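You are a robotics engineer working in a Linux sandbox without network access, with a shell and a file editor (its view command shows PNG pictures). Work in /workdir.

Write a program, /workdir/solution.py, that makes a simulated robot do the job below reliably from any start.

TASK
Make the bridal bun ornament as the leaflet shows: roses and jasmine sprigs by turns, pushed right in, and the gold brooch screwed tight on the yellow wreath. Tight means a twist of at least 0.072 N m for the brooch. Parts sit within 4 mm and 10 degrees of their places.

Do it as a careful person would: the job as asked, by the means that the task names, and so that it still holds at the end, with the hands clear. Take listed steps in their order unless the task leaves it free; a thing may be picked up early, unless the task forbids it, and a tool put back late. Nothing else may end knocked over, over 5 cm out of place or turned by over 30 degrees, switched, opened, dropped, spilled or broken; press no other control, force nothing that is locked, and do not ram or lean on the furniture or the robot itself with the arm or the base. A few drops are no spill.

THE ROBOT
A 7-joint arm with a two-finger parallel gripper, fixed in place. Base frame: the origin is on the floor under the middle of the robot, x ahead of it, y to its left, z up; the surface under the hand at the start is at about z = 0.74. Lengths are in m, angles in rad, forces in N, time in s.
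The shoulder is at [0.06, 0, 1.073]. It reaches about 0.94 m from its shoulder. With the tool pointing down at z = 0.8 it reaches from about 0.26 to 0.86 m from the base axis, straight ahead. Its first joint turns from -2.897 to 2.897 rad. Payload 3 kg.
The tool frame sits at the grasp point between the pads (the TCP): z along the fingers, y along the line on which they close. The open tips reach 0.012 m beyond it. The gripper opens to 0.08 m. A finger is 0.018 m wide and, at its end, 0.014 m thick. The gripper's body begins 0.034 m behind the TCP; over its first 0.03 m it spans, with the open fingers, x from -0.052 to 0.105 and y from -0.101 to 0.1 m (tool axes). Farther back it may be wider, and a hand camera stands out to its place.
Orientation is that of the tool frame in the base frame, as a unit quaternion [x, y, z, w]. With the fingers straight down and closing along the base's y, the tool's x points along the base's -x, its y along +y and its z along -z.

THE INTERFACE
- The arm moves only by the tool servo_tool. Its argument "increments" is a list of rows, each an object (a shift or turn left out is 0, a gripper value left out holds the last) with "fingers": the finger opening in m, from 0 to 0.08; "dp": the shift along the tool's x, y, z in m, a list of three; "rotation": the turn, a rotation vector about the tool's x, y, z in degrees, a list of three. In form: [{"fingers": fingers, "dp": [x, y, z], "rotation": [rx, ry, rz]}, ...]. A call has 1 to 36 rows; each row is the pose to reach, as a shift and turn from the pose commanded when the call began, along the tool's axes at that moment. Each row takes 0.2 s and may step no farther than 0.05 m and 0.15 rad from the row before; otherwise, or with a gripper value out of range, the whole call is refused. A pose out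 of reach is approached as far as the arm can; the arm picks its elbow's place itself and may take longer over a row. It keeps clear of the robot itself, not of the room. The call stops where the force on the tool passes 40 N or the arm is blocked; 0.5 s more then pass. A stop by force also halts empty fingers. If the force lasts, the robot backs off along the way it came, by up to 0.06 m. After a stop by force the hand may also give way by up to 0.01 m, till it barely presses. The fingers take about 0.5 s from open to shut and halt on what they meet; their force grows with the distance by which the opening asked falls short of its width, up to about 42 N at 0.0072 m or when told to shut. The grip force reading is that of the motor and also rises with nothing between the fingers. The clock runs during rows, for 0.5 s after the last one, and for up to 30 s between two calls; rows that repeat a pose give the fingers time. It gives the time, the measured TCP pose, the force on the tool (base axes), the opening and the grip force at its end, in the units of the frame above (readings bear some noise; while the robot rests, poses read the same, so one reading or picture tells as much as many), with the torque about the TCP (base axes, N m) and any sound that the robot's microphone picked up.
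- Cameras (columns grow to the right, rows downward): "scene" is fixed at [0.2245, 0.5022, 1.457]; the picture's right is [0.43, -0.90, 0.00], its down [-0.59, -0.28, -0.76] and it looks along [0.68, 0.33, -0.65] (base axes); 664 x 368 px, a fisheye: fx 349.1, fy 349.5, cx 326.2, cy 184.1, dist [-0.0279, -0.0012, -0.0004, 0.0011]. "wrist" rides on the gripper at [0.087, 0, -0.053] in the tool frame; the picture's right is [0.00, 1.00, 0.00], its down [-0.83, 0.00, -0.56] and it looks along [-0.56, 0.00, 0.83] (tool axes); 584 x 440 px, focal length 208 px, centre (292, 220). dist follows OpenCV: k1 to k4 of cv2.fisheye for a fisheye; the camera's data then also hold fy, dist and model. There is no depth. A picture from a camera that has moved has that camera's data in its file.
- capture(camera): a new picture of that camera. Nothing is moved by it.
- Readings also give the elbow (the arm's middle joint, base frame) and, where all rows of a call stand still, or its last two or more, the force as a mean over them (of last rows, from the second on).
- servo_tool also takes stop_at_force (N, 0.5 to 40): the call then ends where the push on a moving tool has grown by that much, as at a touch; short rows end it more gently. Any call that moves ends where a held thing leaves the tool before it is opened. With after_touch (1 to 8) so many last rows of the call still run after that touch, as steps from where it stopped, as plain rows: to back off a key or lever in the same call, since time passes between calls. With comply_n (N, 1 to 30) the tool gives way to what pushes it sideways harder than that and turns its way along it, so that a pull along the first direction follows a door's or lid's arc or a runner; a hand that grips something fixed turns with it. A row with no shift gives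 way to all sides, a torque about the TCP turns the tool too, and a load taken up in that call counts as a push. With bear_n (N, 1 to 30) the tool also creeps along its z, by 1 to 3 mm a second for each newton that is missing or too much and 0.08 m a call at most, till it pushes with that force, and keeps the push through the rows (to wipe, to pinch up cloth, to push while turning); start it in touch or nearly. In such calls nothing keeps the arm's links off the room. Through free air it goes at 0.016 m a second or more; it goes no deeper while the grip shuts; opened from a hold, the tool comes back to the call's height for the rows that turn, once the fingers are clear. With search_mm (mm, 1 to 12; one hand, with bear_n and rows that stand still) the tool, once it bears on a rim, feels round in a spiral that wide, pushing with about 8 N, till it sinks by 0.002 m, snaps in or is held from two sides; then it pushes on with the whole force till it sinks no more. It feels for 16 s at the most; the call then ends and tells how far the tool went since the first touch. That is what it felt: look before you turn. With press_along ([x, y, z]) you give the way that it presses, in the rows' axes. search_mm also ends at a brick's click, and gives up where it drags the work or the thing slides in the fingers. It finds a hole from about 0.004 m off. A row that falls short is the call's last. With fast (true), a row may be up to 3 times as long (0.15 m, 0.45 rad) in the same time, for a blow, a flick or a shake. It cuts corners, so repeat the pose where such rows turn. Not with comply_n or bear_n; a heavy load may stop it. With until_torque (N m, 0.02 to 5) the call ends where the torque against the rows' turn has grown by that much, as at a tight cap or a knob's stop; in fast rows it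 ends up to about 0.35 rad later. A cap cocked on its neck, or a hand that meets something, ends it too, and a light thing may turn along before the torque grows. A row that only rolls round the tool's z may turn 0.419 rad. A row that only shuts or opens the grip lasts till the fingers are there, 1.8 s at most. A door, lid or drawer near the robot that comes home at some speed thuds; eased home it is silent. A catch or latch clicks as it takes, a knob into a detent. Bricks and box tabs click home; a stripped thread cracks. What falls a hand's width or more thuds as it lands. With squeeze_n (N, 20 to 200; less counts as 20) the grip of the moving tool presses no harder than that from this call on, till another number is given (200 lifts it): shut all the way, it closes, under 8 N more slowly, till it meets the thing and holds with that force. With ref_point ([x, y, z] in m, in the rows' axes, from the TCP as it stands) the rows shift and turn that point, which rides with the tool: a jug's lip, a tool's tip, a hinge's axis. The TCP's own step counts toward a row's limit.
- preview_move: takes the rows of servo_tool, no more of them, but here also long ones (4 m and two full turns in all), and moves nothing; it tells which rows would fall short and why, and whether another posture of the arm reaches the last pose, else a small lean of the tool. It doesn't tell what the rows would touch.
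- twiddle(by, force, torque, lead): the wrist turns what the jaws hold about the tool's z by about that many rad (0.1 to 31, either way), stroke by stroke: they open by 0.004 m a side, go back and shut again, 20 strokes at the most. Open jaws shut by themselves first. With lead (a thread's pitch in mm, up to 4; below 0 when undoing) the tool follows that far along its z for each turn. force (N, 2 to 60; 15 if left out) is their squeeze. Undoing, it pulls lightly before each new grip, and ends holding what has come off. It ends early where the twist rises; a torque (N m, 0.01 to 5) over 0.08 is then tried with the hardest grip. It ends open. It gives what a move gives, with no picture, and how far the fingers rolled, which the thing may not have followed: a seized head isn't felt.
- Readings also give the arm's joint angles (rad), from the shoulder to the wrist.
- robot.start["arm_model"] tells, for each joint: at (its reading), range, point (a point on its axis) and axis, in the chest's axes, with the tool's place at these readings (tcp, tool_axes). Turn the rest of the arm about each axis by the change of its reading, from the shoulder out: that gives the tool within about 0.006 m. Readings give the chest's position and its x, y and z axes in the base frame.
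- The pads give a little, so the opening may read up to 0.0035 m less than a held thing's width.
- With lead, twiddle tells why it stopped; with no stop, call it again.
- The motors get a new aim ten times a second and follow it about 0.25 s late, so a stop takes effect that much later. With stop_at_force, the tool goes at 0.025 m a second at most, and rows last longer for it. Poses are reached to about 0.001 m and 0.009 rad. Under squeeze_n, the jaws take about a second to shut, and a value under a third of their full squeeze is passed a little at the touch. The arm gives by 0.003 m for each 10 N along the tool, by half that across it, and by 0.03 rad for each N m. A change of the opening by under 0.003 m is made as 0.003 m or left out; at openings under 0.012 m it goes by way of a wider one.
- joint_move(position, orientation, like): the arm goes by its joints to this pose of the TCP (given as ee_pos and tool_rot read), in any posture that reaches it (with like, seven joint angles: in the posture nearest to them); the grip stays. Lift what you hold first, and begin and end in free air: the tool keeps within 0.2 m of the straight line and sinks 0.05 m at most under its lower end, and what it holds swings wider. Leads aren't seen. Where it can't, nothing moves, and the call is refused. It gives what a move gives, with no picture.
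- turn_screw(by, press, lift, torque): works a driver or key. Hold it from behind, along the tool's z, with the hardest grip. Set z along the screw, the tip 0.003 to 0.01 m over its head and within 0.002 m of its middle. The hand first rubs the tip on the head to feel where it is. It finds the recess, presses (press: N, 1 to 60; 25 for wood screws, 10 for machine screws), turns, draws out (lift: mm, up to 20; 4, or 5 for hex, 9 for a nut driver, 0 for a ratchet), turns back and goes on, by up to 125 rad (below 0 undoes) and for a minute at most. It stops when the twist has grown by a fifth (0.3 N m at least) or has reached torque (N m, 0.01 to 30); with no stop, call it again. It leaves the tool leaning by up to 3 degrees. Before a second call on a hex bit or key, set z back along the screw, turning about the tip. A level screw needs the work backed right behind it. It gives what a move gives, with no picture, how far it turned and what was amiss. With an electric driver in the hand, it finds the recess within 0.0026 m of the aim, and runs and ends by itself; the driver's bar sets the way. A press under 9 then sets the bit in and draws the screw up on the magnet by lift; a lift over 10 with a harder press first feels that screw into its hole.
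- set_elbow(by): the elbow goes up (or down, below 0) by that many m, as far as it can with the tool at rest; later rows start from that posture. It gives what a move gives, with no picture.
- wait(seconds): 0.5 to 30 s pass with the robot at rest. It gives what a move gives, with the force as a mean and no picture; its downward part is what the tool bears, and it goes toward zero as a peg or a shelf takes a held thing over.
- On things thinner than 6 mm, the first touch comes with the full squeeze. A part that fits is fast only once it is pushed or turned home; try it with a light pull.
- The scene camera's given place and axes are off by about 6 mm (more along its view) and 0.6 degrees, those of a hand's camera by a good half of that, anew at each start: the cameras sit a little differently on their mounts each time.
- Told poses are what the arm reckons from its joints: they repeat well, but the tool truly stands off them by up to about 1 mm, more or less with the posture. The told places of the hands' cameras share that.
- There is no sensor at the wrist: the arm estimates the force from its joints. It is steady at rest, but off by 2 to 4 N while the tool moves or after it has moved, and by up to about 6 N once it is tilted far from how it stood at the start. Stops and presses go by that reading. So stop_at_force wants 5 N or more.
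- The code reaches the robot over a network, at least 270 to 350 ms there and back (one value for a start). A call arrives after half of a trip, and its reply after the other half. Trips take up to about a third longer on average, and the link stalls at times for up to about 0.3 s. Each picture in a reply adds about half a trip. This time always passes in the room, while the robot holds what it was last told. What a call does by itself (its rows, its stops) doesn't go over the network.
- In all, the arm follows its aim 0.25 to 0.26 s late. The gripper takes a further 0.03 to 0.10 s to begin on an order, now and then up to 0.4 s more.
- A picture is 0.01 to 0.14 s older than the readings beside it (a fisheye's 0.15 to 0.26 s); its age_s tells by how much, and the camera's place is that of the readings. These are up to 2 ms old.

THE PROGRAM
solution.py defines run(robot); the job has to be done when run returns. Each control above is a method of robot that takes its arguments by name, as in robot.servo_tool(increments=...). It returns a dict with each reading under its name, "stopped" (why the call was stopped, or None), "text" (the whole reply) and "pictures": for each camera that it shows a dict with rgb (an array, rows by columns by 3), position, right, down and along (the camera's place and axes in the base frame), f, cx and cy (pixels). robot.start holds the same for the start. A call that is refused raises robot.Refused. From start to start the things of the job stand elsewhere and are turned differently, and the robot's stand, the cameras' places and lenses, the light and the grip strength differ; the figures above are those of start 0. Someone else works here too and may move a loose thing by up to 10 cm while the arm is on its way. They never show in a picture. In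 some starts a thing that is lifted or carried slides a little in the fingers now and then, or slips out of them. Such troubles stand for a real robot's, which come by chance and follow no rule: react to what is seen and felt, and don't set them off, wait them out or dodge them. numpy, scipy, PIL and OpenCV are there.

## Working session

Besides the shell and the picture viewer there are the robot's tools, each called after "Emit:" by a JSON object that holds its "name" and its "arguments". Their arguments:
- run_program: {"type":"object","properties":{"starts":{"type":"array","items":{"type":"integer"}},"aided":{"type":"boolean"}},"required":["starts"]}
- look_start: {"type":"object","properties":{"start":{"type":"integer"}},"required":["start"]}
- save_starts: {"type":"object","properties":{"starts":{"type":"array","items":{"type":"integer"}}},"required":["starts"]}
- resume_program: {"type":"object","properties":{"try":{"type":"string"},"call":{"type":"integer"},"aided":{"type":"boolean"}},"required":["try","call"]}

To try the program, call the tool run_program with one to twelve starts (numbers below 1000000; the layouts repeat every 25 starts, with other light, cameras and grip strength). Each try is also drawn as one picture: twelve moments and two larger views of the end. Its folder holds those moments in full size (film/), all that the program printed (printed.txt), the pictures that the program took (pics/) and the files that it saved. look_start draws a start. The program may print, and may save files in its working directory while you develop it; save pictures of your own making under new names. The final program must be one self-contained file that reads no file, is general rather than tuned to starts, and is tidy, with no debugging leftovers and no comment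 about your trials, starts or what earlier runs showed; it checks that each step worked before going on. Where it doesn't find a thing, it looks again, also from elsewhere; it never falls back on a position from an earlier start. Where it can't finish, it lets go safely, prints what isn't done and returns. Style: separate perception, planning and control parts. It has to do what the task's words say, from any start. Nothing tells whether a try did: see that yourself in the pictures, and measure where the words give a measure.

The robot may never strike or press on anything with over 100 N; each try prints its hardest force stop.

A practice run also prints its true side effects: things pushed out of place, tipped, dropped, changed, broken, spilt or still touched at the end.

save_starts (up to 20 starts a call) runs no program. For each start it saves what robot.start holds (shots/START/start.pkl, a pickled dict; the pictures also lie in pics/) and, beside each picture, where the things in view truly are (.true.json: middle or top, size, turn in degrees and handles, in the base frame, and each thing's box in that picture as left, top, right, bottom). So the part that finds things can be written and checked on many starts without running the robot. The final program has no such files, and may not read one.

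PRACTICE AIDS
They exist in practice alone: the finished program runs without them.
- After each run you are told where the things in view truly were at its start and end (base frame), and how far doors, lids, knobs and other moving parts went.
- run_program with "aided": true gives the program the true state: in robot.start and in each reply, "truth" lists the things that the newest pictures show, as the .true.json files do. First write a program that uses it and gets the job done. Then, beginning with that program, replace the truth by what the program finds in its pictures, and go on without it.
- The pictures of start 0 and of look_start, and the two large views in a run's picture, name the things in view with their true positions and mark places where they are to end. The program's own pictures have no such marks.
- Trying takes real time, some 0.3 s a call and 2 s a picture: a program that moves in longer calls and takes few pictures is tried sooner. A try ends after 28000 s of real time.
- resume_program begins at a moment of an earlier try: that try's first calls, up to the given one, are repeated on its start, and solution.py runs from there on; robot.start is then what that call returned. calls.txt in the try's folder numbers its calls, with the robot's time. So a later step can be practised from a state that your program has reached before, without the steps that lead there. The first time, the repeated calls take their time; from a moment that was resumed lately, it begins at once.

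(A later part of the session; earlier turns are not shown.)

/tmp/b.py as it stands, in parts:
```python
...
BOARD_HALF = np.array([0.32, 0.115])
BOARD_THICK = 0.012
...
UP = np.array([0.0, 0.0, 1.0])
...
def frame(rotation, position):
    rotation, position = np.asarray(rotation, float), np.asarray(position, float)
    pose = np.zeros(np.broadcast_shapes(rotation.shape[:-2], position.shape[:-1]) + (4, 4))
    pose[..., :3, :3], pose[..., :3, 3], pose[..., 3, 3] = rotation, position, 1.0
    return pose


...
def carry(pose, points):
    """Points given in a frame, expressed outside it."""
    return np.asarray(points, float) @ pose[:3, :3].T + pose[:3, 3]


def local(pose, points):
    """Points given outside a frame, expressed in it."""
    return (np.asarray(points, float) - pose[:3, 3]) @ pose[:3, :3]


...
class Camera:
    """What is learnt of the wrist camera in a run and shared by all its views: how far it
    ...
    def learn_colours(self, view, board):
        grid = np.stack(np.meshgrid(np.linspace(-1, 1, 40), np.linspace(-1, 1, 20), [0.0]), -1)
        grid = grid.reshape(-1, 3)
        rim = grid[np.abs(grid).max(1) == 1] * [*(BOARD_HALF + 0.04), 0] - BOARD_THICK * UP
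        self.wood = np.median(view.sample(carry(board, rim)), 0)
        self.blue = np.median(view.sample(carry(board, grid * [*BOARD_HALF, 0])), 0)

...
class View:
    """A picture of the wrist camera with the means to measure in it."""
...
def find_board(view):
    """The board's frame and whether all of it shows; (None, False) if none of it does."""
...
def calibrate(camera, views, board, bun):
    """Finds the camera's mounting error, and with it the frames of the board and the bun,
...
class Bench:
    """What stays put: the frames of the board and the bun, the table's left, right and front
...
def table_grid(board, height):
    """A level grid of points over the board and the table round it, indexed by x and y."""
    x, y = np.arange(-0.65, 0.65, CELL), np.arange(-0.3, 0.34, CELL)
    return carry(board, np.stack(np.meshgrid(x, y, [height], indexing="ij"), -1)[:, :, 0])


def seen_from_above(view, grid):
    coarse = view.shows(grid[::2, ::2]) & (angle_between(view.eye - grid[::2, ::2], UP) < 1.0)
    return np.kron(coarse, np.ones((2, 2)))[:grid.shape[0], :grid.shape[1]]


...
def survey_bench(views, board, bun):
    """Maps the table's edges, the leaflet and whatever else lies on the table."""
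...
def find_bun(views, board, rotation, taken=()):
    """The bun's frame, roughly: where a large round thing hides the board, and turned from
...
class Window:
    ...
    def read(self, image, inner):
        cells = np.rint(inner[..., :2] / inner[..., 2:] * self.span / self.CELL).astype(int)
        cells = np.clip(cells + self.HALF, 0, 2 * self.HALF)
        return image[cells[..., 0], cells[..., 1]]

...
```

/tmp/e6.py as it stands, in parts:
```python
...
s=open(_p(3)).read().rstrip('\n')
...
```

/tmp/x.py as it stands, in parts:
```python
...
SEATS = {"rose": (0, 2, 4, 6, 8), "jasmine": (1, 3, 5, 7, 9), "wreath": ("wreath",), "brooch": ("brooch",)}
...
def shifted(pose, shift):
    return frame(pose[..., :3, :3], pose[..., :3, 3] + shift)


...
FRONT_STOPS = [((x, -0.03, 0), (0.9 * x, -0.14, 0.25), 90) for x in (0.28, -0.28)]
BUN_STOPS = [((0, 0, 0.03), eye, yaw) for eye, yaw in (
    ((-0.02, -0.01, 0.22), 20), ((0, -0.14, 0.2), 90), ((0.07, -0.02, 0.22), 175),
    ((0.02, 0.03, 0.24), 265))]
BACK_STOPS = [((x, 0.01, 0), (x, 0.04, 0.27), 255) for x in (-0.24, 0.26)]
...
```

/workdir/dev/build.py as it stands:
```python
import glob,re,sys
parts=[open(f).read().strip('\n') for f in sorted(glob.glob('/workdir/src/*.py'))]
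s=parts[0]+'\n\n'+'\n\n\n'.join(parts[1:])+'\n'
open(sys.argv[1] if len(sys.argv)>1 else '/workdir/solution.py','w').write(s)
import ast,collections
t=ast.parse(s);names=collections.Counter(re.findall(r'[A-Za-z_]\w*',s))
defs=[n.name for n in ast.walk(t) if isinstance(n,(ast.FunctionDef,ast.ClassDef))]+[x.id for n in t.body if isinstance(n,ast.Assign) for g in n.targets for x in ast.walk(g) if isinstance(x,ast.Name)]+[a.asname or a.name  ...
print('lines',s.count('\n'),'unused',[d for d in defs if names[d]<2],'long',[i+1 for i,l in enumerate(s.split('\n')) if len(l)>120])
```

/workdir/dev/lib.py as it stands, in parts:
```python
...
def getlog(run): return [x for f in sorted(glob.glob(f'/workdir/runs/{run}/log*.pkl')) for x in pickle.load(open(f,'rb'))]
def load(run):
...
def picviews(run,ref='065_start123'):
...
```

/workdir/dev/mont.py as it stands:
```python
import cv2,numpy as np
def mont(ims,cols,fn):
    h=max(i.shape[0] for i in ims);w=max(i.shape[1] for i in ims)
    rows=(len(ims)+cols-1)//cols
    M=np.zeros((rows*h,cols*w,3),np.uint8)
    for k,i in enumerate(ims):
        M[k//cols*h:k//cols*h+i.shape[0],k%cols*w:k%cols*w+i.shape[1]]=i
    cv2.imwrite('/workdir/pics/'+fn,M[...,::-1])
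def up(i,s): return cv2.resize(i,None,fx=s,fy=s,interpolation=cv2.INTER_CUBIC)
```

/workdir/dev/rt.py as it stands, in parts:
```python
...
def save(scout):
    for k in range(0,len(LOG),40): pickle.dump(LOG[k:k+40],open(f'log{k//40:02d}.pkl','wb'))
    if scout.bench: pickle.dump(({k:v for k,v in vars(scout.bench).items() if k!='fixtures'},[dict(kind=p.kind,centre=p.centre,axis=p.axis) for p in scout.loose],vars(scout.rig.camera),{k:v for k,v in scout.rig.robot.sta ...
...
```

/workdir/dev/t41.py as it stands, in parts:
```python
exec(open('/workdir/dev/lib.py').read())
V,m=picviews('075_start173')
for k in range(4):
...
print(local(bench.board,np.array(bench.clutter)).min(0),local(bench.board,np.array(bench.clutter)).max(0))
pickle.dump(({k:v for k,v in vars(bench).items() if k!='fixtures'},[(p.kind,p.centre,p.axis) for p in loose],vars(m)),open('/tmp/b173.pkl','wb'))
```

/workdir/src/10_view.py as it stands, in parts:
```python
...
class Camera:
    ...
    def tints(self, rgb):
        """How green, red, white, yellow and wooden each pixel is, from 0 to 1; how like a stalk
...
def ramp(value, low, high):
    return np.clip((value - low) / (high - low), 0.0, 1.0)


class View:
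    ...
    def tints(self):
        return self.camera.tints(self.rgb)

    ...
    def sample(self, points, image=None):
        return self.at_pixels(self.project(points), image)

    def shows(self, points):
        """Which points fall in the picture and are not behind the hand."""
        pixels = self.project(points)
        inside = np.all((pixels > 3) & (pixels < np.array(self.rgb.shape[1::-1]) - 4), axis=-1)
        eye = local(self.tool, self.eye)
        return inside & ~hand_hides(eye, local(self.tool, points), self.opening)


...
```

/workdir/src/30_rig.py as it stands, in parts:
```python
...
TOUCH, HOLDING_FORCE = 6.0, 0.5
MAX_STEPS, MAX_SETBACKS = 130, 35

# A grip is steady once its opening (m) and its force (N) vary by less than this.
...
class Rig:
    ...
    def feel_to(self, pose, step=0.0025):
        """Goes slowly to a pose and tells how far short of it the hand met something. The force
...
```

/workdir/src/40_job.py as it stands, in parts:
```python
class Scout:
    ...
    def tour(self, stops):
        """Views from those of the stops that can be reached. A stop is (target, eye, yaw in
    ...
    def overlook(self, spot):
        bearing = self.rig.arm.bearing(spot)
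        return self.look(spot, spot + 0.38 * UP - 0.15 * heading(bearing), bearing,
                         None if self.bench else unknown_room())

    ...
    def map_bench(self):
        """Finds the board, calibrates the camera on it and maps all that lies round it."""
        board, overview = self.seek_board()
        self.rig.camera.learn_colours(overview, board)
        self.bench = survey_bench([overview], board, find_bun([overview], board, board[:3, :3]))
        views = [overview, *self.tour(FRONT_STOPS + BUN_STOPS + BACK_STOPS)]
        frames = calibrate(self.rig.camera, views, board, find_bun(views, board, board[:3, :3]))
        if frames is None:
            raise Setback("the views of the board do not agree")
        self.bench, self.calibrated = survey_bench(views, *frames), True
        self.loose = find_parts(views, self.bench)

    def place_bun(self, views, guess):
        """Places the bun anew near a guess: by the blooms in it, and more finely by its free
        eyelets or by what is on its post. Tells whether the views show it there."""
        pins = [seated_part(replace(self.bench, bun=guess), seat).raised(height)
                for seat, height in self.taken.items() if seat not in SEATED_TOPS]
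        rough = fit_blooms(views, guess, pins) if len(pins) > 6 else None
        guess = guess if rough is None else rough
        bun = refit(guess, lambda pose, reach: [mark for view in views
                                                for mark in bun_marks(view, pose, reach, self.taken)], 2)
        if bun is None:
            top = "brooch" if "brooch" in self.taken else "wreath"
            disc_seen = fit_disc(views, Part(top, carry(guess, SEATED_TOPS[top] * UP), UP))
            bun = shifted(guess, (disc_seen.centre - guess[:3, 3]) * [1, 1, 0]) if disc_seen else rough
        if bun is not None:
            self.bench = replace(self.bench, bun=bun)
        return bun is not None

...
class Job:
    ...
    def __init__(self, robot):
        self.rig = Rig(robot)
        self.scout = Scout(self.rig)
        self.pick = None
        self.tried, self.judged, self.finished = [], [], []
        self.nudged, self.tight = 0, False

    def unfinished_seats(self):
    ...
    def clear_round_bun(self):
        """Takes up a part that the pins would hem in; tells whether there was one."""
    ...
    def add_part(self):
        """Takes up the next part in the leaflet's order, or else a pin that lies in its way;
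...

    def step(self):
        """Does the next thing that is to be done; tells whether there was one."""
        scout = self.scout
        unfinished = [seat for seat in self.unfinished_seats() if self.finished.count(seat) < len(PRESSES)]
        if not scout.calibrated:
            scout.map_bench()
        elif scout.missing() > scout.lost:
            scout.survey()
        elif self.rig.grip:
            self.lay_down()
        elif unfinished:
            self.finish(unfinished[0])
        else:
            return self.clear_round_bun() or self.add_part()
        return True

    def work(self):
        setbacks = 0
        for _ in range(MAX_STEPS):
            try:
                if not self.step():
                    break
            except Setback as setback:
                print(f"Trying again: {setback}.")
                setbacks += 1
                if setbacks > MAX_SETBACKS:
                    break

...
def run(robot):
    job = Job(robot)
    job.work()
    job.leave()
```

```bash
cd /workdir; grep -n -A32 'def learn_colours' src/10_view.py | head -50; grep -n -A28 'def tints' src/10_view.py; cat > dev/t42.py <<'E'
exec(open('/workdir/dev/lib.py').read())
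from PIL import Image
V,m=picviews('075_start173')
w=pickle.load(open('/tmp/b173.pkl','rb'));vars(m).update(w[2]);bench=Bench(**w[0]);views=V[1:10]
grid=table_grid(bench.board,-BOARD_THICK)
seen=np.array([seen_from_above(v,grid) for v in views])
wood=(seen*[v.sample(grid,v.tints['wood']) for v in views]).sum(0)/np.maximum(seen.sum(0),1)
rgb=(seen[...,None]*[v.sample(grid) for v in views]).sum(0)/np.maximum(seen.sum(0),1)[...,None]
f=lambda a:np.uint8(np.clip(a,0,255)).swapaxes(0,1)[::-1]
top=np.hstack([f(rgb),f(np.stack([wood*255]*3,-1))])
low=np.hstack([cv2.resize(np.uint8(views[0].rgb),(346,260)),cv2.resize(np.uint8(views[1].rgb),(347,260)),cv2.resize(np.uint8(views[-1].rgb),(347,260))])
Image.fromarray(np.vstack([top,low])).save('/tmp/a.png')
E
python dev/t42.py
```

```text
14:    def learn_colours(self, view, board):
15-        grid = np.stack(np.meshgrid(np.linspace(-1, 1, 40), np.linspace(-1, 1, 20), [0.0]), -1)
16-        grid = grid.reshape(-1, 3)
17-        rim = grid[np.abs(grid).max(1) == 1] * [*(BOARD_HALF + 0.04), 0] - BOARD_THICK * UP
18-        self.wood = np.median(view.sample(carry(board, rim)), 0)
19-        self.blue = np.median(view.sample(carry(board, grid * [*BOARD_HALF, 0])), 0)
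20-
21-    def unclipped(self, rgb):
22-        """The picture with the red restored where brightly lit wood has run out of it."""
23-        red, green, blue = np.moveaxis(rgb, -1, 0)
24-        wooden = (red > 242) & (np.abs(blue / (green + 1) - self.wood[2] / self.wood[1]) < 0.16)
25-        red = np.where(wooden, np.maximum(red, green * self.wood[0] / self.wood[1]), red)
26-        return np.stack([red, green, blue], -1)
27-
28-    def tints(self, rgb):
29-        """How green, red, white, yellow and wooden each pixel is, from 0 to 1; how like a stalk
30-        (green, or else a thin dark line) and how like gold, which mirrors the board and the light."""
31-        level = np.median(rgb[is_blue(rgb), 2]) / self.blue[2] if is_blue(rgb).sum() > 5000 else 1.0
32-        rgb = self.unclipped(rgb) / np.clip(level, 0.6, 1.5)
33-        off_plane = np.cross(self.blue, self.wood)
34-        off_plane /= off_plane[1]
35-        unmix = np.linalg.pinv(np.array([self.wood, self.blue]))
36-        wood, blue = np.moveaxis(rgb @ unmix, -1, 0)
37-        rgb = rgb * 140.0 / self.wood[1]
38-        excess = rgb @ off_plane
39-        r, g, b = np.moveaxis(rgb, -1, 0)
40-        grey = np.minimum(wood, blue / 0.5)
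41-        tints = {"green": excess / (0.2 * g + 16) * ramp(g / (r + 1), 0.85, 1.0),
42-                 "red": ramp((r - 1.9 * g + 25) / (r + g + 20), 0.1, 0.55) * ramp(
43-                     (r + 25) / (b + 5), 1.2, 1.8),
44-                 "white": ramp(grey, 0.12, 0.45) * ramp(blue / (np.abs(wood) + 0.02), 0.14, 0.3),
45-                 "yellow": ramp(excess, 8, 25) * ramp(r / (g + 1), 0.95, 1.1),
46-                 "wood": ramp(wood, 0.1, 0.2) * ramp(-np.abs(blue) / (np.abs(wood) + 0.02), -0.2, -0.12)
28:    def tints(self, rgb):
29-        """How green, red, white, yellow and wooden each pixel is, from 0 to 1; how like a stalk
30-        (green, or else a thin dark line) and how like gold, which mirrors the board and the light."""
31-        level = np.median(rgb[is_blue(rgb), 2]) / self.blue[2] if is_blue(rgb).sum() > 5000 else 1.0
32-        rgb = self.unclipped(rgb) / np.clip(level, 0.6, 1.5)
33-        off_plane = np.cross(self.blue, self.wood)
34-        off_plane /= off_plane[1]
35-        unmix = np.linalg.pinv(np.array([self.wood, self.blue]))
36-        wood, blue = np.moveaxis(rgb @ unmix, -1, 0)
37-        rgb = rgb * 140.0 / self.wood[1]
38-        excess = rgb @ off_plane
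39-        r, g, b = np.moveaxis(rgb, -1, 0)
40-        grey = np.minimum(wood, blue / 0.5)
41-        tints = {"green": excess / (0.2 * g + 16) * ramp(g / (r + 1), 0.85, 1.0),
42-                 "red": ramp((r - 1.9 * g + 25) / (r + g + 20), 0.1, 0.55) * ramp(
43-                     (r + 25) / (b + 5), 1.2, 1.8),
44-                 "white": ramp(grey, 0.12, 0.45) * ramp(blue / (np.abs(wood) + 0.02), 0.14, 0.3),
45-                 "yellow": ramp(excess, 8, 25) * ramp(r / (g + 1), 0.95, 1.1),
46-                 "wood": ramp(wood, 0.1, 0.2) * ramp(-np.abs(blue) / (np.abs(wood) + 0.02), -0.2, -0.12)
47-                 * ramp(-np.abs(excess), -18, -12)}
48-        round_it = cv2.morphologyEx(np.float32(r + b), cv2.MORPH_CLOSE, np.ones((5, 5)))
49-        thin = ramp(1 - (r + b + 20) / (round_it + 20), 0.15, 0.5) * (1 - tints["white"])
50-        tints["stalk"] = np.maximum(tints["green"], 0.6 * thin)
51-        tints["gold"] = np.maximum(ramp(excess / (g + 20), 0.04, 0.11) * (0.6 + 0.4 * (r > 0.95 * g)),
52-                                   0.6 * tints["white"])
53-        return {name: np.clip(tint, 0, 1).astype(np.float32) for name, tint in tints.items()}
54-
55-
56-def ramp(value, low, high):
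--
78:    def tints(self):
79-        return self.camera.tints(self.rgb)
80-
81-    @property
82-    def eye(self):
83-        return self.pose[:3, 3]
84-
85-    def project(self, points):
86-        inner = local(self.pose, points)
87-        return self.middle + self.focal * inner[..., :2] / np.maximum(inner[..., 2:], 1e-3)
88-
89-    def rays(self, pixels):
90-        flat = (np.asarray(pixels, float) - self.middle) / self.focal
91-        return unit(np.concatenate([flat, np.ones_like(flat[..., :1])], -1)) @ self.pose[:3, :3].T
92-
93-    def on_level(self, pixels, height):
94-        """Where the pixels' rays meet a level plane."""
95-        rays, eye = self.rays(pixels), self.eye
96-        return eye + rays * (height - eye[2]) / np.minimum(rays[..., 2:], -1e-3)
97-
98-    def at_pixels(self, pixels, image=None):
99-        image = self.rgb if image is None else image
100-        where = [pixels[..., 1], pixels[..., 0]]
101-        if image.ndim == 2:
102-            return ndimage.map_coordinates(image, where, order=1, mode="nearest")
103-        return np.stack([self.at_pixels(pixels, image[..., k]) for k in range(image.shape[2])], -1)
104-
105-    def sample(self, points, image=None):
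106-        return self.at_pixels(self.project(points), image)
```

View /tmp/a.png

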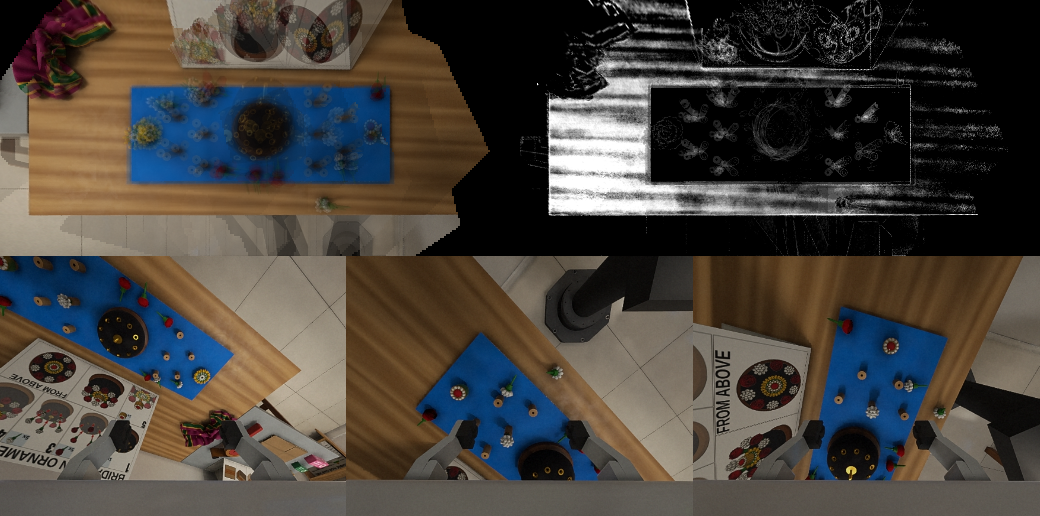

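```bash
cd /workdir; grep -n '"wood"\|\.wood' src/*.py | cut -c1-150; nproc; cat > dev/t43.py <<'E'
exec(open('/workdir/dev/lib.py').read())
import os
from multiprocessing import Pool
from PIL import Image
o=getlog('065_start123')[0][1];p=o['pictures']['wrist'];l=o['last']
cam=lambda p:frame(np.column_stack([p['right'],p['down'],p['along']]),p['position'])
X=np.linalg.inv(cam(p))@frame(Rotation.from_quat(l['tool_rot']).as_matrix(),l['ee_pos'])
def first(run,n=13):
    m=Camera();V=[]
    for f in sorted(glob.glob(f'/workdir/runs/{run}/pics/*wrist.json'))[1:n]:
        p=json.load(open(f));p['rgb']=np.array(Image.open(f[:-4]+'png').convert('RGB'))
        T=cam(p)@X;T[:3,:3]=Rotation.from_matrix(T[:3,:3]).as_matrix();V.append(View(p,m,T,.08))
    return V,m
def one(run):
    V,m=first(run)
    for k in range(4):
        board,whole=find_board(V[k])
        if whole: break
    m.learn_colours(V[k],board);views=V[k:k+9]
    fr=calibrate(m,views,board,find_bun(views,board,board[:3,:3]))
    if fr is None: return run,None
    b=survey_bench(views,*fr)
    return run,(k,board,fr,vars(m),b.edges,len(b.clutter))
if __name__=='__main__':
    runs=[os.path.basename(d) for r in ('047','051','055','056','065','068','069','075') for d in sorted(glob.glob(f'/workdir/runs/{r}_*'))]
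    with Pool(4) as P: R={k:v for k,v in P.map(one,runs,1) if v}
    pickle.dump(R,open('/workdir/dev/first.pkl','wb'));print(len(runs),len(R))
    for r in sorted(R,key=lambda r:int(r[9:])%25):
        v=R[r];w=v[3]['wood'];print(r[9:],'%.2f %.2f %.2f c%d b/g %.2f'%(*v[4],v[5],w[2]/w[1]),end=' | ')
E
OMP_NUM_THREADS=1 python dev/t43.py
```

```text
src/10_view.py:11:        self.wood = np.array([190.0, 140.0, 80.0])
src/10_view.py:18:        self.wood = np.median(view.sample(carry(board, rim)), 0)
src/10_view.py:24:        wooden = (red > 242) & (np.abs(blue / (green + 1) - self.wood[2] / self.wood[1]) < 0.16)
src/10_view.py:25:        red = np.where(wooden, np.maximum(red, green * self.wood[0] / self.wood[1]), red)
src/10_view.py:33:        off_plane = np.cross(self.blue, self.wood)
src/10_view.py:35:        unmix = np.linalg.pinv(np.array([self.wood, self.blue]))
src/10_view.py:37:        rgb = rgb * 140.0 / self.wood[1]
src/10_view.py:46:                 "wood": ramp(wood, 0.1, 0.2) * ramp(-np.abs(blue) / (np.abs(wood) + 0.02), -0.2, -0.12)
src/12_scene.py:152:    wood, paper = shown("wood"), shown("white")
src/12_scene.py:162:    foreign = (shown("wood") < 0.3) & seen.any(0) & ~on_board & bench.is_open(grid)
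2
87 87
100 -0.58 0.54 -0.20 c23 b/g 0.59 | 125 -0.58 0.55 -0.20 c0 b/g 0.52 | 150 -0.58 0.56 -0.20 c29 b/g 0.58 | 51 -0.58 0.62 -0.20 c0 b/g 0.55 | 101 -0.58 0.62 -0.20 c0 b/g 0.58 | 126 -0.58 0.55 -0.20 c14 b/g 0.64 | 151 -0.58 0.62 -0.20 c0 b/g 0.61 | 102 -0.58 0.61 -0.20 c15 b/g 0.55 | 127 -0.58 0.62 -0.20 c26 b/g 0.60 | 152 -0.58 0.62 -0.20 c0 b/g 0.69 | 103 -0.58 0.62 -0.20 c38 b/g 0.55 | 128 -0.58 0.61 -0.20 c12 b/g 0.64 | 153 -0.58 0.62 -0.20 c0 b/g 0.63 | 54 -0.58 0.55 -0.20 c15 b/g 0.66 | 104 -0.58 0.62 -0.20 c37 b/g 0.61 | 129 -0.58 0.62 -0.20 c0 b/g 0.60 | 154 -0.58 0.62 -0.20 c10 b/g 0.65 | 55 -0.58 0.55 -0.20 c50 b/g 0.58 | 105 -0.58 0.62 -0.20 c13 b/g 0.61 | 130 -0.58 0.55 -0.20 c18 b/g 0.58 | 155 -0.58 0.62 -0.20 c0 b/g 0.56 | 56 -0.58 0.60 -0.20 c0 b/g 0.63 | 106 -0.58 0.55 -0.20 c36 b/g 0.59 | 156 -0.58 0.61 -0.20 c16 b/g 0.55 | 57 -0.57 0.62 -0.20 c0 b/g 0.63 | 107 -0.58 0.62 -0.20 c14 b/g 0.61 | 157 -0.58 0.61 -0.20 c35 b/g 0.58 | 58 -0.58 0.61 -0.20 c26 b/g 0.59 | 83 -0.58 0.61 -0.20 c32 b/g 0.63 | 108 -0.58 0.62 -0.20 c34 b/g 0.59 | 158 -0.58 0.55 -0.20 c28 b/g 0.56 | 59 -0.58 0.61 -0.20 c0 b/g 0.60 | 84 -0.58 0.62 -0.20 c16 b/g 0.55 | 109 -0.58 0.61 -0.20 c0 b/g 0.58 | 109 -0.58 0.62 -0.20 c18 b/g 0.58 | 134 -0.58 0.61 -0.20 c18 b/g 0.62 | 159 -0.58 0.61 -0.20 c30 b/g 0.57 | 60 -0.58 0.54 -0.20 c37 b/g 0.58 | 110 -0.58 0.56 -0.20 c0 b/g 0.62 | 160 -0.58 0.62 -0.20 c29 b/g 0.59 | 86 -0.58 0.62 -0.20 c0 b/g 0.59 | 111 -0.58 0.56 -0.20 c0 b/g 0.59 | 161 -0.58 0.62 -0.20 c29 b/g 0.56 | 62 -0.58 0.62 -0.20 c15 b/g 0.62 | 112 -0.58 0.62 -0.20 c0 b/g 0.56 | 137 -0.58 0.57 -0.20 c35 b/g 0.54 | 162 -0.58 0.62 -0.20 c30 b/g 0.57 | 63 -0.58 0.62 -0.20 c35 b/g 0.56 | 113 -0.58 0.62 -0.20 c37 b/g 0.64 | 138 -0.57 0.62 -0.20 c0 b/g 0.63 | 163 -0.58 0.56 -0.20 c53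 b/g 0.65 | 64 -0.58 0.61 -0.19 c24 b/g 0.65 | 114 -0.58 0.58 -0.20 c0 b/g 0.55 | 139 -0.58 0.61 -0.20 c40 b/g 0.62 | 164 -0.58 0.61 -0.20 c30 b/g 0.57 | 65 -0.58 0.54 -0.20 c14 b/g 0.54 | 115 -0.58 0.61 -0.20 c30 b/g 0.60 | 140 -0.58 0.56 -0.20 c27 b/g 0.60 | 165 -0.58 0.56 -0.20 c0 b/g 0.60 | 66 -0.58 0.62 -0.20 c0 b/g 0.59 | 116 -0.58 0.58 -0.20 c35 b/g 0.52 | 166 -0.58 0.61 -0.20 c17 b/g 0.62 | 67 -0.58 0.62 -0.20 c19 b/g 0.59 | 117 -0.58 0.62 -0.20 c0 b/g 0.61 | 142 -0.58 0.61 -0.20 c27 b/g 0.60 | 167 -0.58 0.62 -0.20 c0 b/g 0.60 | 68 -0.58 0.56 -0.20 c18 b/g 0.61 | 118 -0.58 0.62 -0.20 c32 b/g 0.55 | 168 -0.58 0.56 -0.20 c0 b/g 0.58 | 69 -0.58 0.59 -0.20 c0 b/g 0.59 | 119 -0.58 0.62 -0.20 c0 b/g 0.55 | 169 -0.58 0.62 -0.20 c0 b/g 0.66 | 70 -0.58 0.61 -0.20 c37 b/g 0.54 | 120 -0.58 0.61 -0.20 c32 b/g 0.60 | 170 -0.58 0.55 -0.20 c52 b/g 0.75 | 71 -0.58 0.61 -0.20 c0 b/g 0.60 | 121 -0.58 0.62 -0.20 c26 b/g 0.54 | 171 -0.58 0.57 -0.20 c33 b/g 0.65 | 72 -0.58 0.61 -0.20 c22 b/g 0.61 | 122 -0.58 0.56 -0.20 c12 b/g 0.54 | 147 -0.58 0.62 -0.20 c15 b/g 0.53 | 172 -0.57 0.58 -0.20 c0 b/g 0.58 | 73 -0.58 0.62 -0.20 c40 b/g 0.61 | 123 -0.58 0.62 -0.20 c0 b/g 0.57 | 173 -0.58 0.34 -0.19 c159 b/g 0.67 | 74 -0.58 0.62 -0.20 c26 b/g 0.58 | 124 -0.58 0.62 -0.20 c0 b/g 0.56 | 
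```

```bash
cd /workdir; python - <<'E'
p='src/10_view.py';s=open(p).read()
a='''        grey = np.minimum(wood, blue / 0.5)
'''
b='''        grey, pallor = np.minimum(wood, blue / 0.5), blue / (np.abs(wood) + 0.02)
'''
assert a in s;s=s.replace(a,b)
a='''ramp(blue / (np.abs(wood) + 0.02), 0.14, 0.3),'''
assert a in s;s=s.replace(a,'ramp(pallor, 0.14, 0.3),')
a='''ramp(-np.abs(blue) / (np.abs(wood) + 0.02), -0.2, -0.12)'''
assert a in s;s=s.replace(a,'ramp(pallor, -0.45, -0.35) * ramp(-pallor, -0.2, -0.12)')
open(p,'w').write(s)
E
cat > dev/t44.py <<'E'
__n=__name__;__name__='x';exec(open('/workdir/dev/t43.py').read());__name__=__n
R=pickle.load(open('/workdir/dev/first.pkl','rb'))
def two(run):
    V,m=first(run);k,board,fr,cv,e,c=R[run];vars(m).update(cv);views=V[k:k+9]
    b=survey_bench(views,*fr);cl=local(b.board,b.clutter)
    rim=np.stack(np.meshgrid(np.linspace(-1,1,40),np.linspace(-1,1,20),[0.]),-1).reshape(-1,3);rim=carry(b.board,rim[np.abs(rim).max(1)==1]*[*(BOARD_HALF+.04),0]-BOARD_THICK*UP)
    w=np.median(np.vstack([v.sample(rim[v.shows(rim)]) for v in views]),0)
    return f'{run[9:]} %.2f %.2f %.2f c{c}>{len(cl)} stray {np.sum(cl[:,0]>-.33)} %.2f'%(*b.edges,m.wood[2]/m.wood[1]-w[2]/w[1]),np.abs(np.subtract(e,b.edges)).max()>.015 or np.any(cl[:,0]>-.33) or abs(len(cl)-c)>8 or abs(m.wood[2]/m.wood[1]-w[2]/w[1])>.04
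if __name__=='__main__':
    with Pool(2) as P: print(' | '.join(s for s,f in P.map(two,list(R),1) if f))
E
OMP_NUM_THREADS=1 python dev/t44.py
```

```text
54 -0.58 0.55 -0.20 c15>0 stray 0 -0.00 | 58 -0.58 0.61 -0.20 c26>0 stray 0 0.01 | 60 -0.58 0.54 -0.20 c37>0 stray 0 -0.00 | 62 -0.58 0.62 -0.20 c15>0 stray 0 0.00 | 63 -0.58 0.62 -0.20 c35>0 stray 0 0.00 | 64 -0.58 0.61 -0.19 c24>0 stray 0 0.01 | 65 -0.58 0.54 -0.20 c14>0 stray 0 -0.02 | 67 -0.58 0.62 -0.20 c19>0 stray 0 -0.00 | 68 -0.58 0.56 -0.20 c18>0 stray 0 0.00 | 70 -0.58 0.61 -0.20 c37>13 stray 0 0.01 | 72 -0.58 0.61 -0.20 c22>0 stray 0 0.01 | 73 -0.58 0.62 -0.20 c40>16 stray 0 0.01 | 74 -0.58 0.62 -0.20 c26>0 stray 0 -0.00 | 83 -0.58 0.61 -0.20 c32>11 stray 0 0.02 | 84 -0.58 0.62 -0.20 c16>0 stray 0 -0.01 | 100 -0.58 0.54 -0.20 c23>0 stray 0 0.00 | 102 -0.58 0.61 -0.20 c15>0 stray 0 0.01 | 103 -0.58 0.62 -0.20 c38>14 stray 0 -0.00 | 104 -0.58 0.62 -0.20 c37>13 stray 0 0.01 | 105 -0.58 0.62 -0.20 c13>0 stray 0 -0.00 | 106 -0.58 0.55 -0.20 c36>0 stray 0 0.00 | 107 -0.58 0.62 -0.20 c14>0 stray 0 0.00 | 108 -0.58 0.62 -0.20 c34>13 stray 0 -0.01 | 109 -0.58 0.62 -0.20 c18>0 stray 0 0.00 | 113 -0.58 0.62 -0.20 c37>0 stray 0 0.01 | 115 -0.58 0.61 -0.20 c30>15 stray 0 -0.01 | 116 -0.58 0.58 -0.20 c35>0 stray 0 -0.03 | 118 -0.58 0.62 -0.20 c32>0 stray 0 0.00 | 120 -0.58 0.61 -0.20 c32>14 stray 0 0.01 | 121 -0.58 0.62 -0.20 c26>0 stray 0 -0.00 | 122 -0.58 0.56 -0.20 c12>0 stray 0 -0.01 | 137 -0.58 0.57 -0.20 c35>0 stray 0 -0.01 | 139 -0.58 0.61 -0.20 c40>14 stray 0 -0.01 | 140 -0.58 0.56 -0.20 c27>0 stray 0 -0.01 | 142 -0.58 0.61 -0.20 c27>0 stray 0 -0.01 | 126 -0.58 0.55 -0.20 c14>0 stray 0 -0.01 | 127 -0.58 0.62 -0.20 c26>0 stray 0 0.00 | 130 -0.58 0.55 -0.20 c18>0 stray 0 -0.01 | 134 -0.58 0.61 -0.20 c18>0 stray 0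 -0.01 | 147 -0.58 0.62 -0.20 c15>0 stray 0 -0.01 | 150 -0.58 0.56 -0.20 c29>0 stray 0 -0.01 | 154 -0.58 0.62 -0.20 c10>0 stray 0 0.01 | 156 -0.58 0.61 -0.20 c16>0 stray 0 0.01 | 157 -0.58 0.61 -0.20 c35>0 stray 0 -0.01 | 158 -0.58 0.55 -0.20 c28>0 stray 0 -0.03 | 159 -0.58 0.61 -0.20 c30>15 stray 0 -0.01 | 160 -0.58 0.62 -0.20 c29>13 stray 0 0.01 | 162 -0.58 0.62 -0.20 c30>0 stray 0 -0.00 | 164 -0.58 0.61 -0.20 c30>0 stray 0 -0.00 | 166 -0.58 0.61 -0.20 c17>0 stray 0 -0.02 | 170 -0.58 0.55 -0.20 c52>20 stray 0 0.14 | 171 -0.58 0.57 -0.20 c33>16 stray 0 -0.02 | 173 -0.58 0.54 -0.20 c159>42 stray 0 0.10
```

```bash
cd /workdir; python - <<'E'
def sub(p,a,b):
    s=open(p).read();assert s.count(a)==1,a;open(p,'w').write(s.replace(a,b))
p='src/10_view.py'
sub(p,'ramp(pallor, -0.45, -0.35) * ramp(-pallor, -0.2, -0.12)','ramp(-np.abs(pallor), -0.2, -0.12)')
sub(p,'''    def learn_colours(self, view, board):
        grid = np.stack(np.meshgrid(np.linspace(-1, 1, 40), np.linspace(-1, 1, 20), [0.0]), -1)
        grid = grid.reshape(-1, 3)
        rim = grid[np.abs(grid).max(1) == 1] * [*(BOARD_HALF + 0.04), 0] - BOARD_THICK * UP
        self.wood = np.median(view.sample(carry(board, rim)), 0)
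        self.blue = np.median(view.sample(carry(board, grid * [*BOARD_HALF, 0])), 0)
''','''    def learn_colours(self, views, board):
        """Takes the table's and the board's colours from the views; in a single one a sheen may pale them."""
        def colour_at(points):
            return np.median(np.vstack([view.sample(points[view.shows(points)]) for view in views]), 0)

        grid = np.stack(np.meshgrid(np.linspace(-1, 1, 40), np.linspace(-1, 1, 20), [0.0]), -1)
        grid = grid.reshape(-1, 3)
        rim = grid[np.abs(grid).max(1) == 1] * [*(BOARD_HALF + 0.04), 0] - BOARD_THICK * UP
        self.wood, self.blue = colour_at(carry(board, rim)), colour_at(carry(board, grid * [*BOARD_HALF, 0]))
        for view in views:
            view.tints = self.tints(view.rgb)
''')
p='src/40_job.py'
sub(p,'learn_colours(overview, board)','learn_colours([overview], board)')
sub(p,'''BUN_STOPS + BACK_STOPS)]
''','''BUN_STOPS + BACK_STOPS)]
        self.rig.camera.learn_colours(views, board)
''')
sub(p,'''    def place_bun(self, views, guess):
''','''    def remap(self):
        """Maps the table and what stands on it anew, and has the parts surveyed next."""
        views = [self.overlook(self.bench.bun[:3, 3]), *self.tour(FRONT_STOPS + BUN_STOPS + BACK_STOPS)]
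        self.rig.camera.learn_colours(views, self.bench.board)
        self.bench, self.lost = survey_bench(views, self.bench.board, self.bench.bun), -1

    def place_bun(self, views, guess):
''')
sub(p,'''        self.nudged, self.tight = 0, False
''','''        self.nudged, self.stalled, self.fresh_starts, self.tight = 0, 0, 0, False
''')
sub(p,'''    def step(self):
''','''    def start_afresh(self):
        """Lifts the hand and takes a new look at everything; tells whether that is still worth it."""
        self.fresh_starts += 1
        if self.fresh_starts > MAX_FRESH_STARTS:
            return False
        self.nudged = self.stalled = 0
        self.rig.feel_to(shifted(self.rig.pose, 0.03 * UP), 0.004)
        self.scout.remap()
        return True

    def step(self):
''')
sub(p,'''            scout.map_bench()
        elif scout.missing''','''            scout.map_bench()
        elif self.stalled >= MAX_STALLED:
            return self.start_afresh()
        elif scout.missing''')
sub(p,'''        else:
            return self.clear_round_bun() or self.add_part()
        return True
''','''        else:
            return any(map(scout.free_seats, SEATS)) and (
                self.clear_round_bun() or self.add_part() or self.start_afresh())
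        return True
''')
sub(p,'''                    break
            except Setback as setback:
                print(f"Trying again: {setback}.")
                setbacks += 1
''','''                    break
                self.stalled = 0
            except Setback as setback:
                print(f"Trying again: {setback}.")
                setbacks, self.stalled = setbacks + 1, self.stalled + 1
''')
sub('src/30_rig.py','''MAX_STEPS, MAX_SETBACKS = 130, 35
''','''
# The job gives up after so many steps, setbacks or fresh starts; it starts afresh after so many setbacks in a row.
MAX_STEPS, MAX_SETBACKS, MAX_FRESH_STARTS, MAX_STALLED = 130, 35, 5, 5
''')
E
python dev/build.py /tmp/x.py; sed -n 1,14p src/10_view.py; sed -n 66,90p src/10_view.py; grep -n -A8 'def shows(' src/10_view.py
```

```text
lines 2621 unused [] long []
# =============================================================================
# Perception
# =============================================================================

class Camera:
    """What is learnt of the wrist camera in a run and shared by all its views: how far it
    truly sits off its told place, and how it renders the table and the board."""

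    def __init__(self):
        self.correction = np.eye(4)
        self.wood = np.array([190.0, 140.0, 80.0])
        self.blue = np.array([15.0, 105.0, 200.0])

    def learn_colours(self, views, board):
    """A picture of the wrist camera with the means to measure in it."""
    BLOOM_WEIGHT = 1.0

    def __init__(self, picture, camera, tool, opening):
        self.rgb = np.asarray(picture["rgb"], np.float32)
        axes = np.column_stack([picture["right"], picture["down"], picture["along"]])
        self.told = frame(Rotation.from_matrix(axes).as_matrix(), picture["position"])
        self.focal = float(picture["f"])
        self.middle = np.array([picture["cx"], picture["cy"]]) - 0.5
        self.camera, self.tool, self.opening = camera, tool, opening
        self.backdrop = None

    @property
    def pose(self):
        return self.told @ self.camera.correction

    @cached_property
    def tints(self):
        return self.camera.tints(self.rgb)

    @property
    def eye(self):
        return self.pose[:3, 3]

    def project(self, points):
113:    def shows(self, points):
114-        """Which points fall in the picture and are not behind the hand."""
115-        pixels = self.project(points)
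116-        inside = np.all((pixels > 3) & (pixels < np.array(self.rgb.shape[1::-1]) - 4), axis=-1)
117-        eye = local(self.tool, self.eye)
118-        return inside & ~hand_hides(eye, local(self.tool, points), self.opening)
119-
120-
121-class PinchedView(View):
```

```bash
cd /workdir && ls && cat dev/t43.py && cat dev/t41.py && cat dev/lib.py && wc -l src/*.py
```

```text
an.py
dev
old
pics
runs
shots
sol_v1.py
sol_v2.py
sol_v3.py
sol_v4.py
solution.py
src
start0
exec(open('/workdir/dev/lib.py').read())
import os
from multiprocessing import Pool
from PIL import Image
o=getlog('065_start123')[0][1];p=o['pictures']['wrist'];l=o['last']
cam=lambda p:frame(np.column_stack([p['right'],p['down'],p['along']]),p['position'])
X=np.linalg.inv(cam(p))@frame(Rotation.from_quat(l['tool_rot']).as_matrix(),l['ee_pos'])
def first(run,n=13):
    m=Camera();V=[]
    for f in sorted(glob.glob(f'/workdir/runs/{run}/pics/*wrist.json'))[1:n]:
        p=json.load(open(f));p['rgb']=np.array(Image.open(f[:-4]+'png').convert('RGB'))
        T=cam(p)@X;T[:3,:3]=Rotation.from_matrix(T[:3,:3]).as_matrix();V.append(View(p,m,T,.08))
    return V,m
def one(run):
    V,m=first(run)
    for k in range(4):
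        board,whole=find_board(V[k])
        if whole: break
    m.learn_colours(V[k],board);views=V[k:k+9]
    fr=calibrate(m,views,board,find_bun(views,board,board[:3,:3]))
    if fr is None: return run,None
    b=survey_bench(views,*fr)
    return run,(k,board,fr,vars(m),b.edges,len(b.clutter))
if __name__=='__main__':
    runs=[os.path.basename(d) for r in ('047','051','055','056','065','068','069','075') for d in sorted(glob.glob(f'/workdir/runs/{r}_*'))]
    with Pool(4) as P: R={k:v for k,v in P.map(one,runs,1) if v}
    pickle.dump(R,open('/workdir/dev/first.pkl','wb'));print(len(runs),len(R))
    for r in sorted(R,key=lambda r:int(r[9:])%25):
        v=R[r];w=v[3]['wood'];print(r[9:],'%.2f %.2f %.2f c%d b/g %.2f'%(*v[4],v[5],w[2]/w[1]),end=' | ')
exec(open('/workdir/dev/lib.py').read())
V,m=picviews('075_start173')
for k in range(4):
    board,whole=find_board(V[k])
    if whole: break
print(k)
m.learn_colours(V[k],board);views=V[k:k+9]
fr=calibrate(m,views,board,find_bun(views,board,board[:3,:3]))
bench=survey_bench(views,*fr);loose=find_parts(views,bench)
print(bench.edges,len(bench.clutter),local(bench.board,bench.leaflet[:3,3]))
for p in loose: print(p.kind,p.centre,local(bench.board,p.centre))
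for v in V[-6:]: print(local(bench.board,v.pose[:3,3]),yaw_and_lean(v.tool[:3,:3]))
print(local(bench.board,np.array(bench.clutter)).min(0),local(bench.board,np.array(bench.clutter)).max(0))
pickle.dump(({k:v for k,v in vars(bench).items() if k!='fixtures'},[(p.kind,p.centre,p.axis) for p in loose],vars(m)),open('/tmp/b173.pkl','wb'))
import glob,pickle,sys,json,time
sys.path.insert(0,'/workdir/dev')
for _f in sorted(glob.glob('/workdir/src/*.py')): exec(compile(open(_f).read(),_f,'exec'))
from mont import *
np.set_printoptions(precision=4,suppress=True,linewidth=170)
def getlog(run): return [x for f in sorted(glob.glob(f'/workdir/runs/{run}/log*.pkl')) for x in pickle.load(open(f,'rb'))]
def load(run):
    L=getlog(run);m=Camera();V=[]
    for t,o in L:
        p=o['pictures']['wrist']
        if 'last' in o:
            l=o['last'];tool=frame(Rotation.from_quat(l['tool_rot']).as_matrix(),l['ee_pos']);w=l['grip_width']
        else:
            c=frame(np.column_stack([p['right'],p['down'],p['along']]),p['position'])
            tool=c@np.linalg.inv(frame(np.column_stack([[0,1,0],[-.828,0,-.561],[-.561,0,.828]]),[0.086,0.001,-0.055]));w=0.08
        v=View(p,m,tool,w);v.tag=t;v.truth=o.get('truth');V.append(v)
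    return V,m
def full(run):
    V,m=load(run);w=pickle.load(open(f'/workdir/runs/{run}/world.pkl','rb'));vars(m).update(w[2])
    return V,Bench(**w[0]),[Part(**p) for p in w[1]],Arm(w[3])
OFF={'rose':-0.016,'jasmine':-0.016,'wreath':-0.0057,'brooch':-0.008}
def match(p,truth):
    c=p.at(OFF[p.kind]);t=min([t for t in truth if p.kind in t['name']],key=lambda t:norm(c-t['centre']))
    return (c-t['centre'])*1000,np.degrees(angle_between(p.axis,UP))-t['tilt'],t['tilt']
def crop(v,p,parts=(),r=0.05,n=240):
    u=v.project(p);h=r*v.focal/max(local(v.pose,p)[2],0.03);s=n/2/h
    g=np.stack(np.meshgrid((np.arange(n)-n/2)/s,(np.arange(n)-n/2)/s),-1)+u
    im=np.uint8(v.at_pixels(g)).copy()
    for q in parts:
        if q.kind in OUTLINES:
            for t,pts,_ in outline_of(v,q):
                for w in (v.project(pts)-u)*s+n/2: cv2.circle(im,(int(round(w[0])),int(round(w[1]))),0,(255,255,0),-1)
        else: cv2.drawMarker(im,tuple(int(round(x)) for x in (v.project(q.centre)-u)*s+n/2),(0,255,0),0,8)
    return im
def frompics(run,cam):
    V=[]
    for f in sorted(glob.glob(f'/workdir/runs/{run}/pics/*wrist.json'),key=lambda f:int(f.split('/')[-1].split('_')[0])):
        p=json.load(open(f));p['rgb']=cv2.imread(f[:-4]+'png')[...,::-1]
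        c=frame(np.column_stack([p['right'],p['down'],p['along']]),p['position'])
        tool=c@np.linalg.inv(frame(np.column_stack([[0,1,0],[-.828,0,-.561],[-.561,0,.828]]),[0.086,0.001,-0.055]))
        v=View(p,cam,tool,0.08);v.f=f.split('/')[-1];V.append(v)
    return V
def picviews(run,ref='065_start123'):
    from PIL import Image
    o=getlog(ref)[0][1];p=o['pictures']['wrist'];l=o['last']
    cam=lambda p:frame(np.column_stack([p['right'],p['down'],p['along']]),p['position'])
    X=np.linalg.inv(cam(p))@frame(Rotation.from_quat(l['tool_rot']).as_matrix(),l['ee_pos'])
    m=Camera();V=[]
    for f in sorted(glob.glob(f'/workdir/runs/{run}/pics/*wrist.json'))[1:]:
        p=json.load(open(f));p['rgb']=np.array(Image.open(f[:-4]+'png').convert('RGB'))
        T=cam(p)@X;T[:3,:3]=Rotation.from_matrix(T[:3,:3]).as_matrix();V.append(View(p,m,T,.08))
    return V,m
    18 src/00_head.py
    64 src/03_const.py
    92 src/05_geom.py
    26 src/06_hand.py
   290 src/10_view.py
   689 src/12_scene.py
   151 src/20_arm.py
   201 src/22_route.py
   363 src/24_grasp.py
   198 src/30_rig.py
   529 src/40_job.py
  2621 total
```

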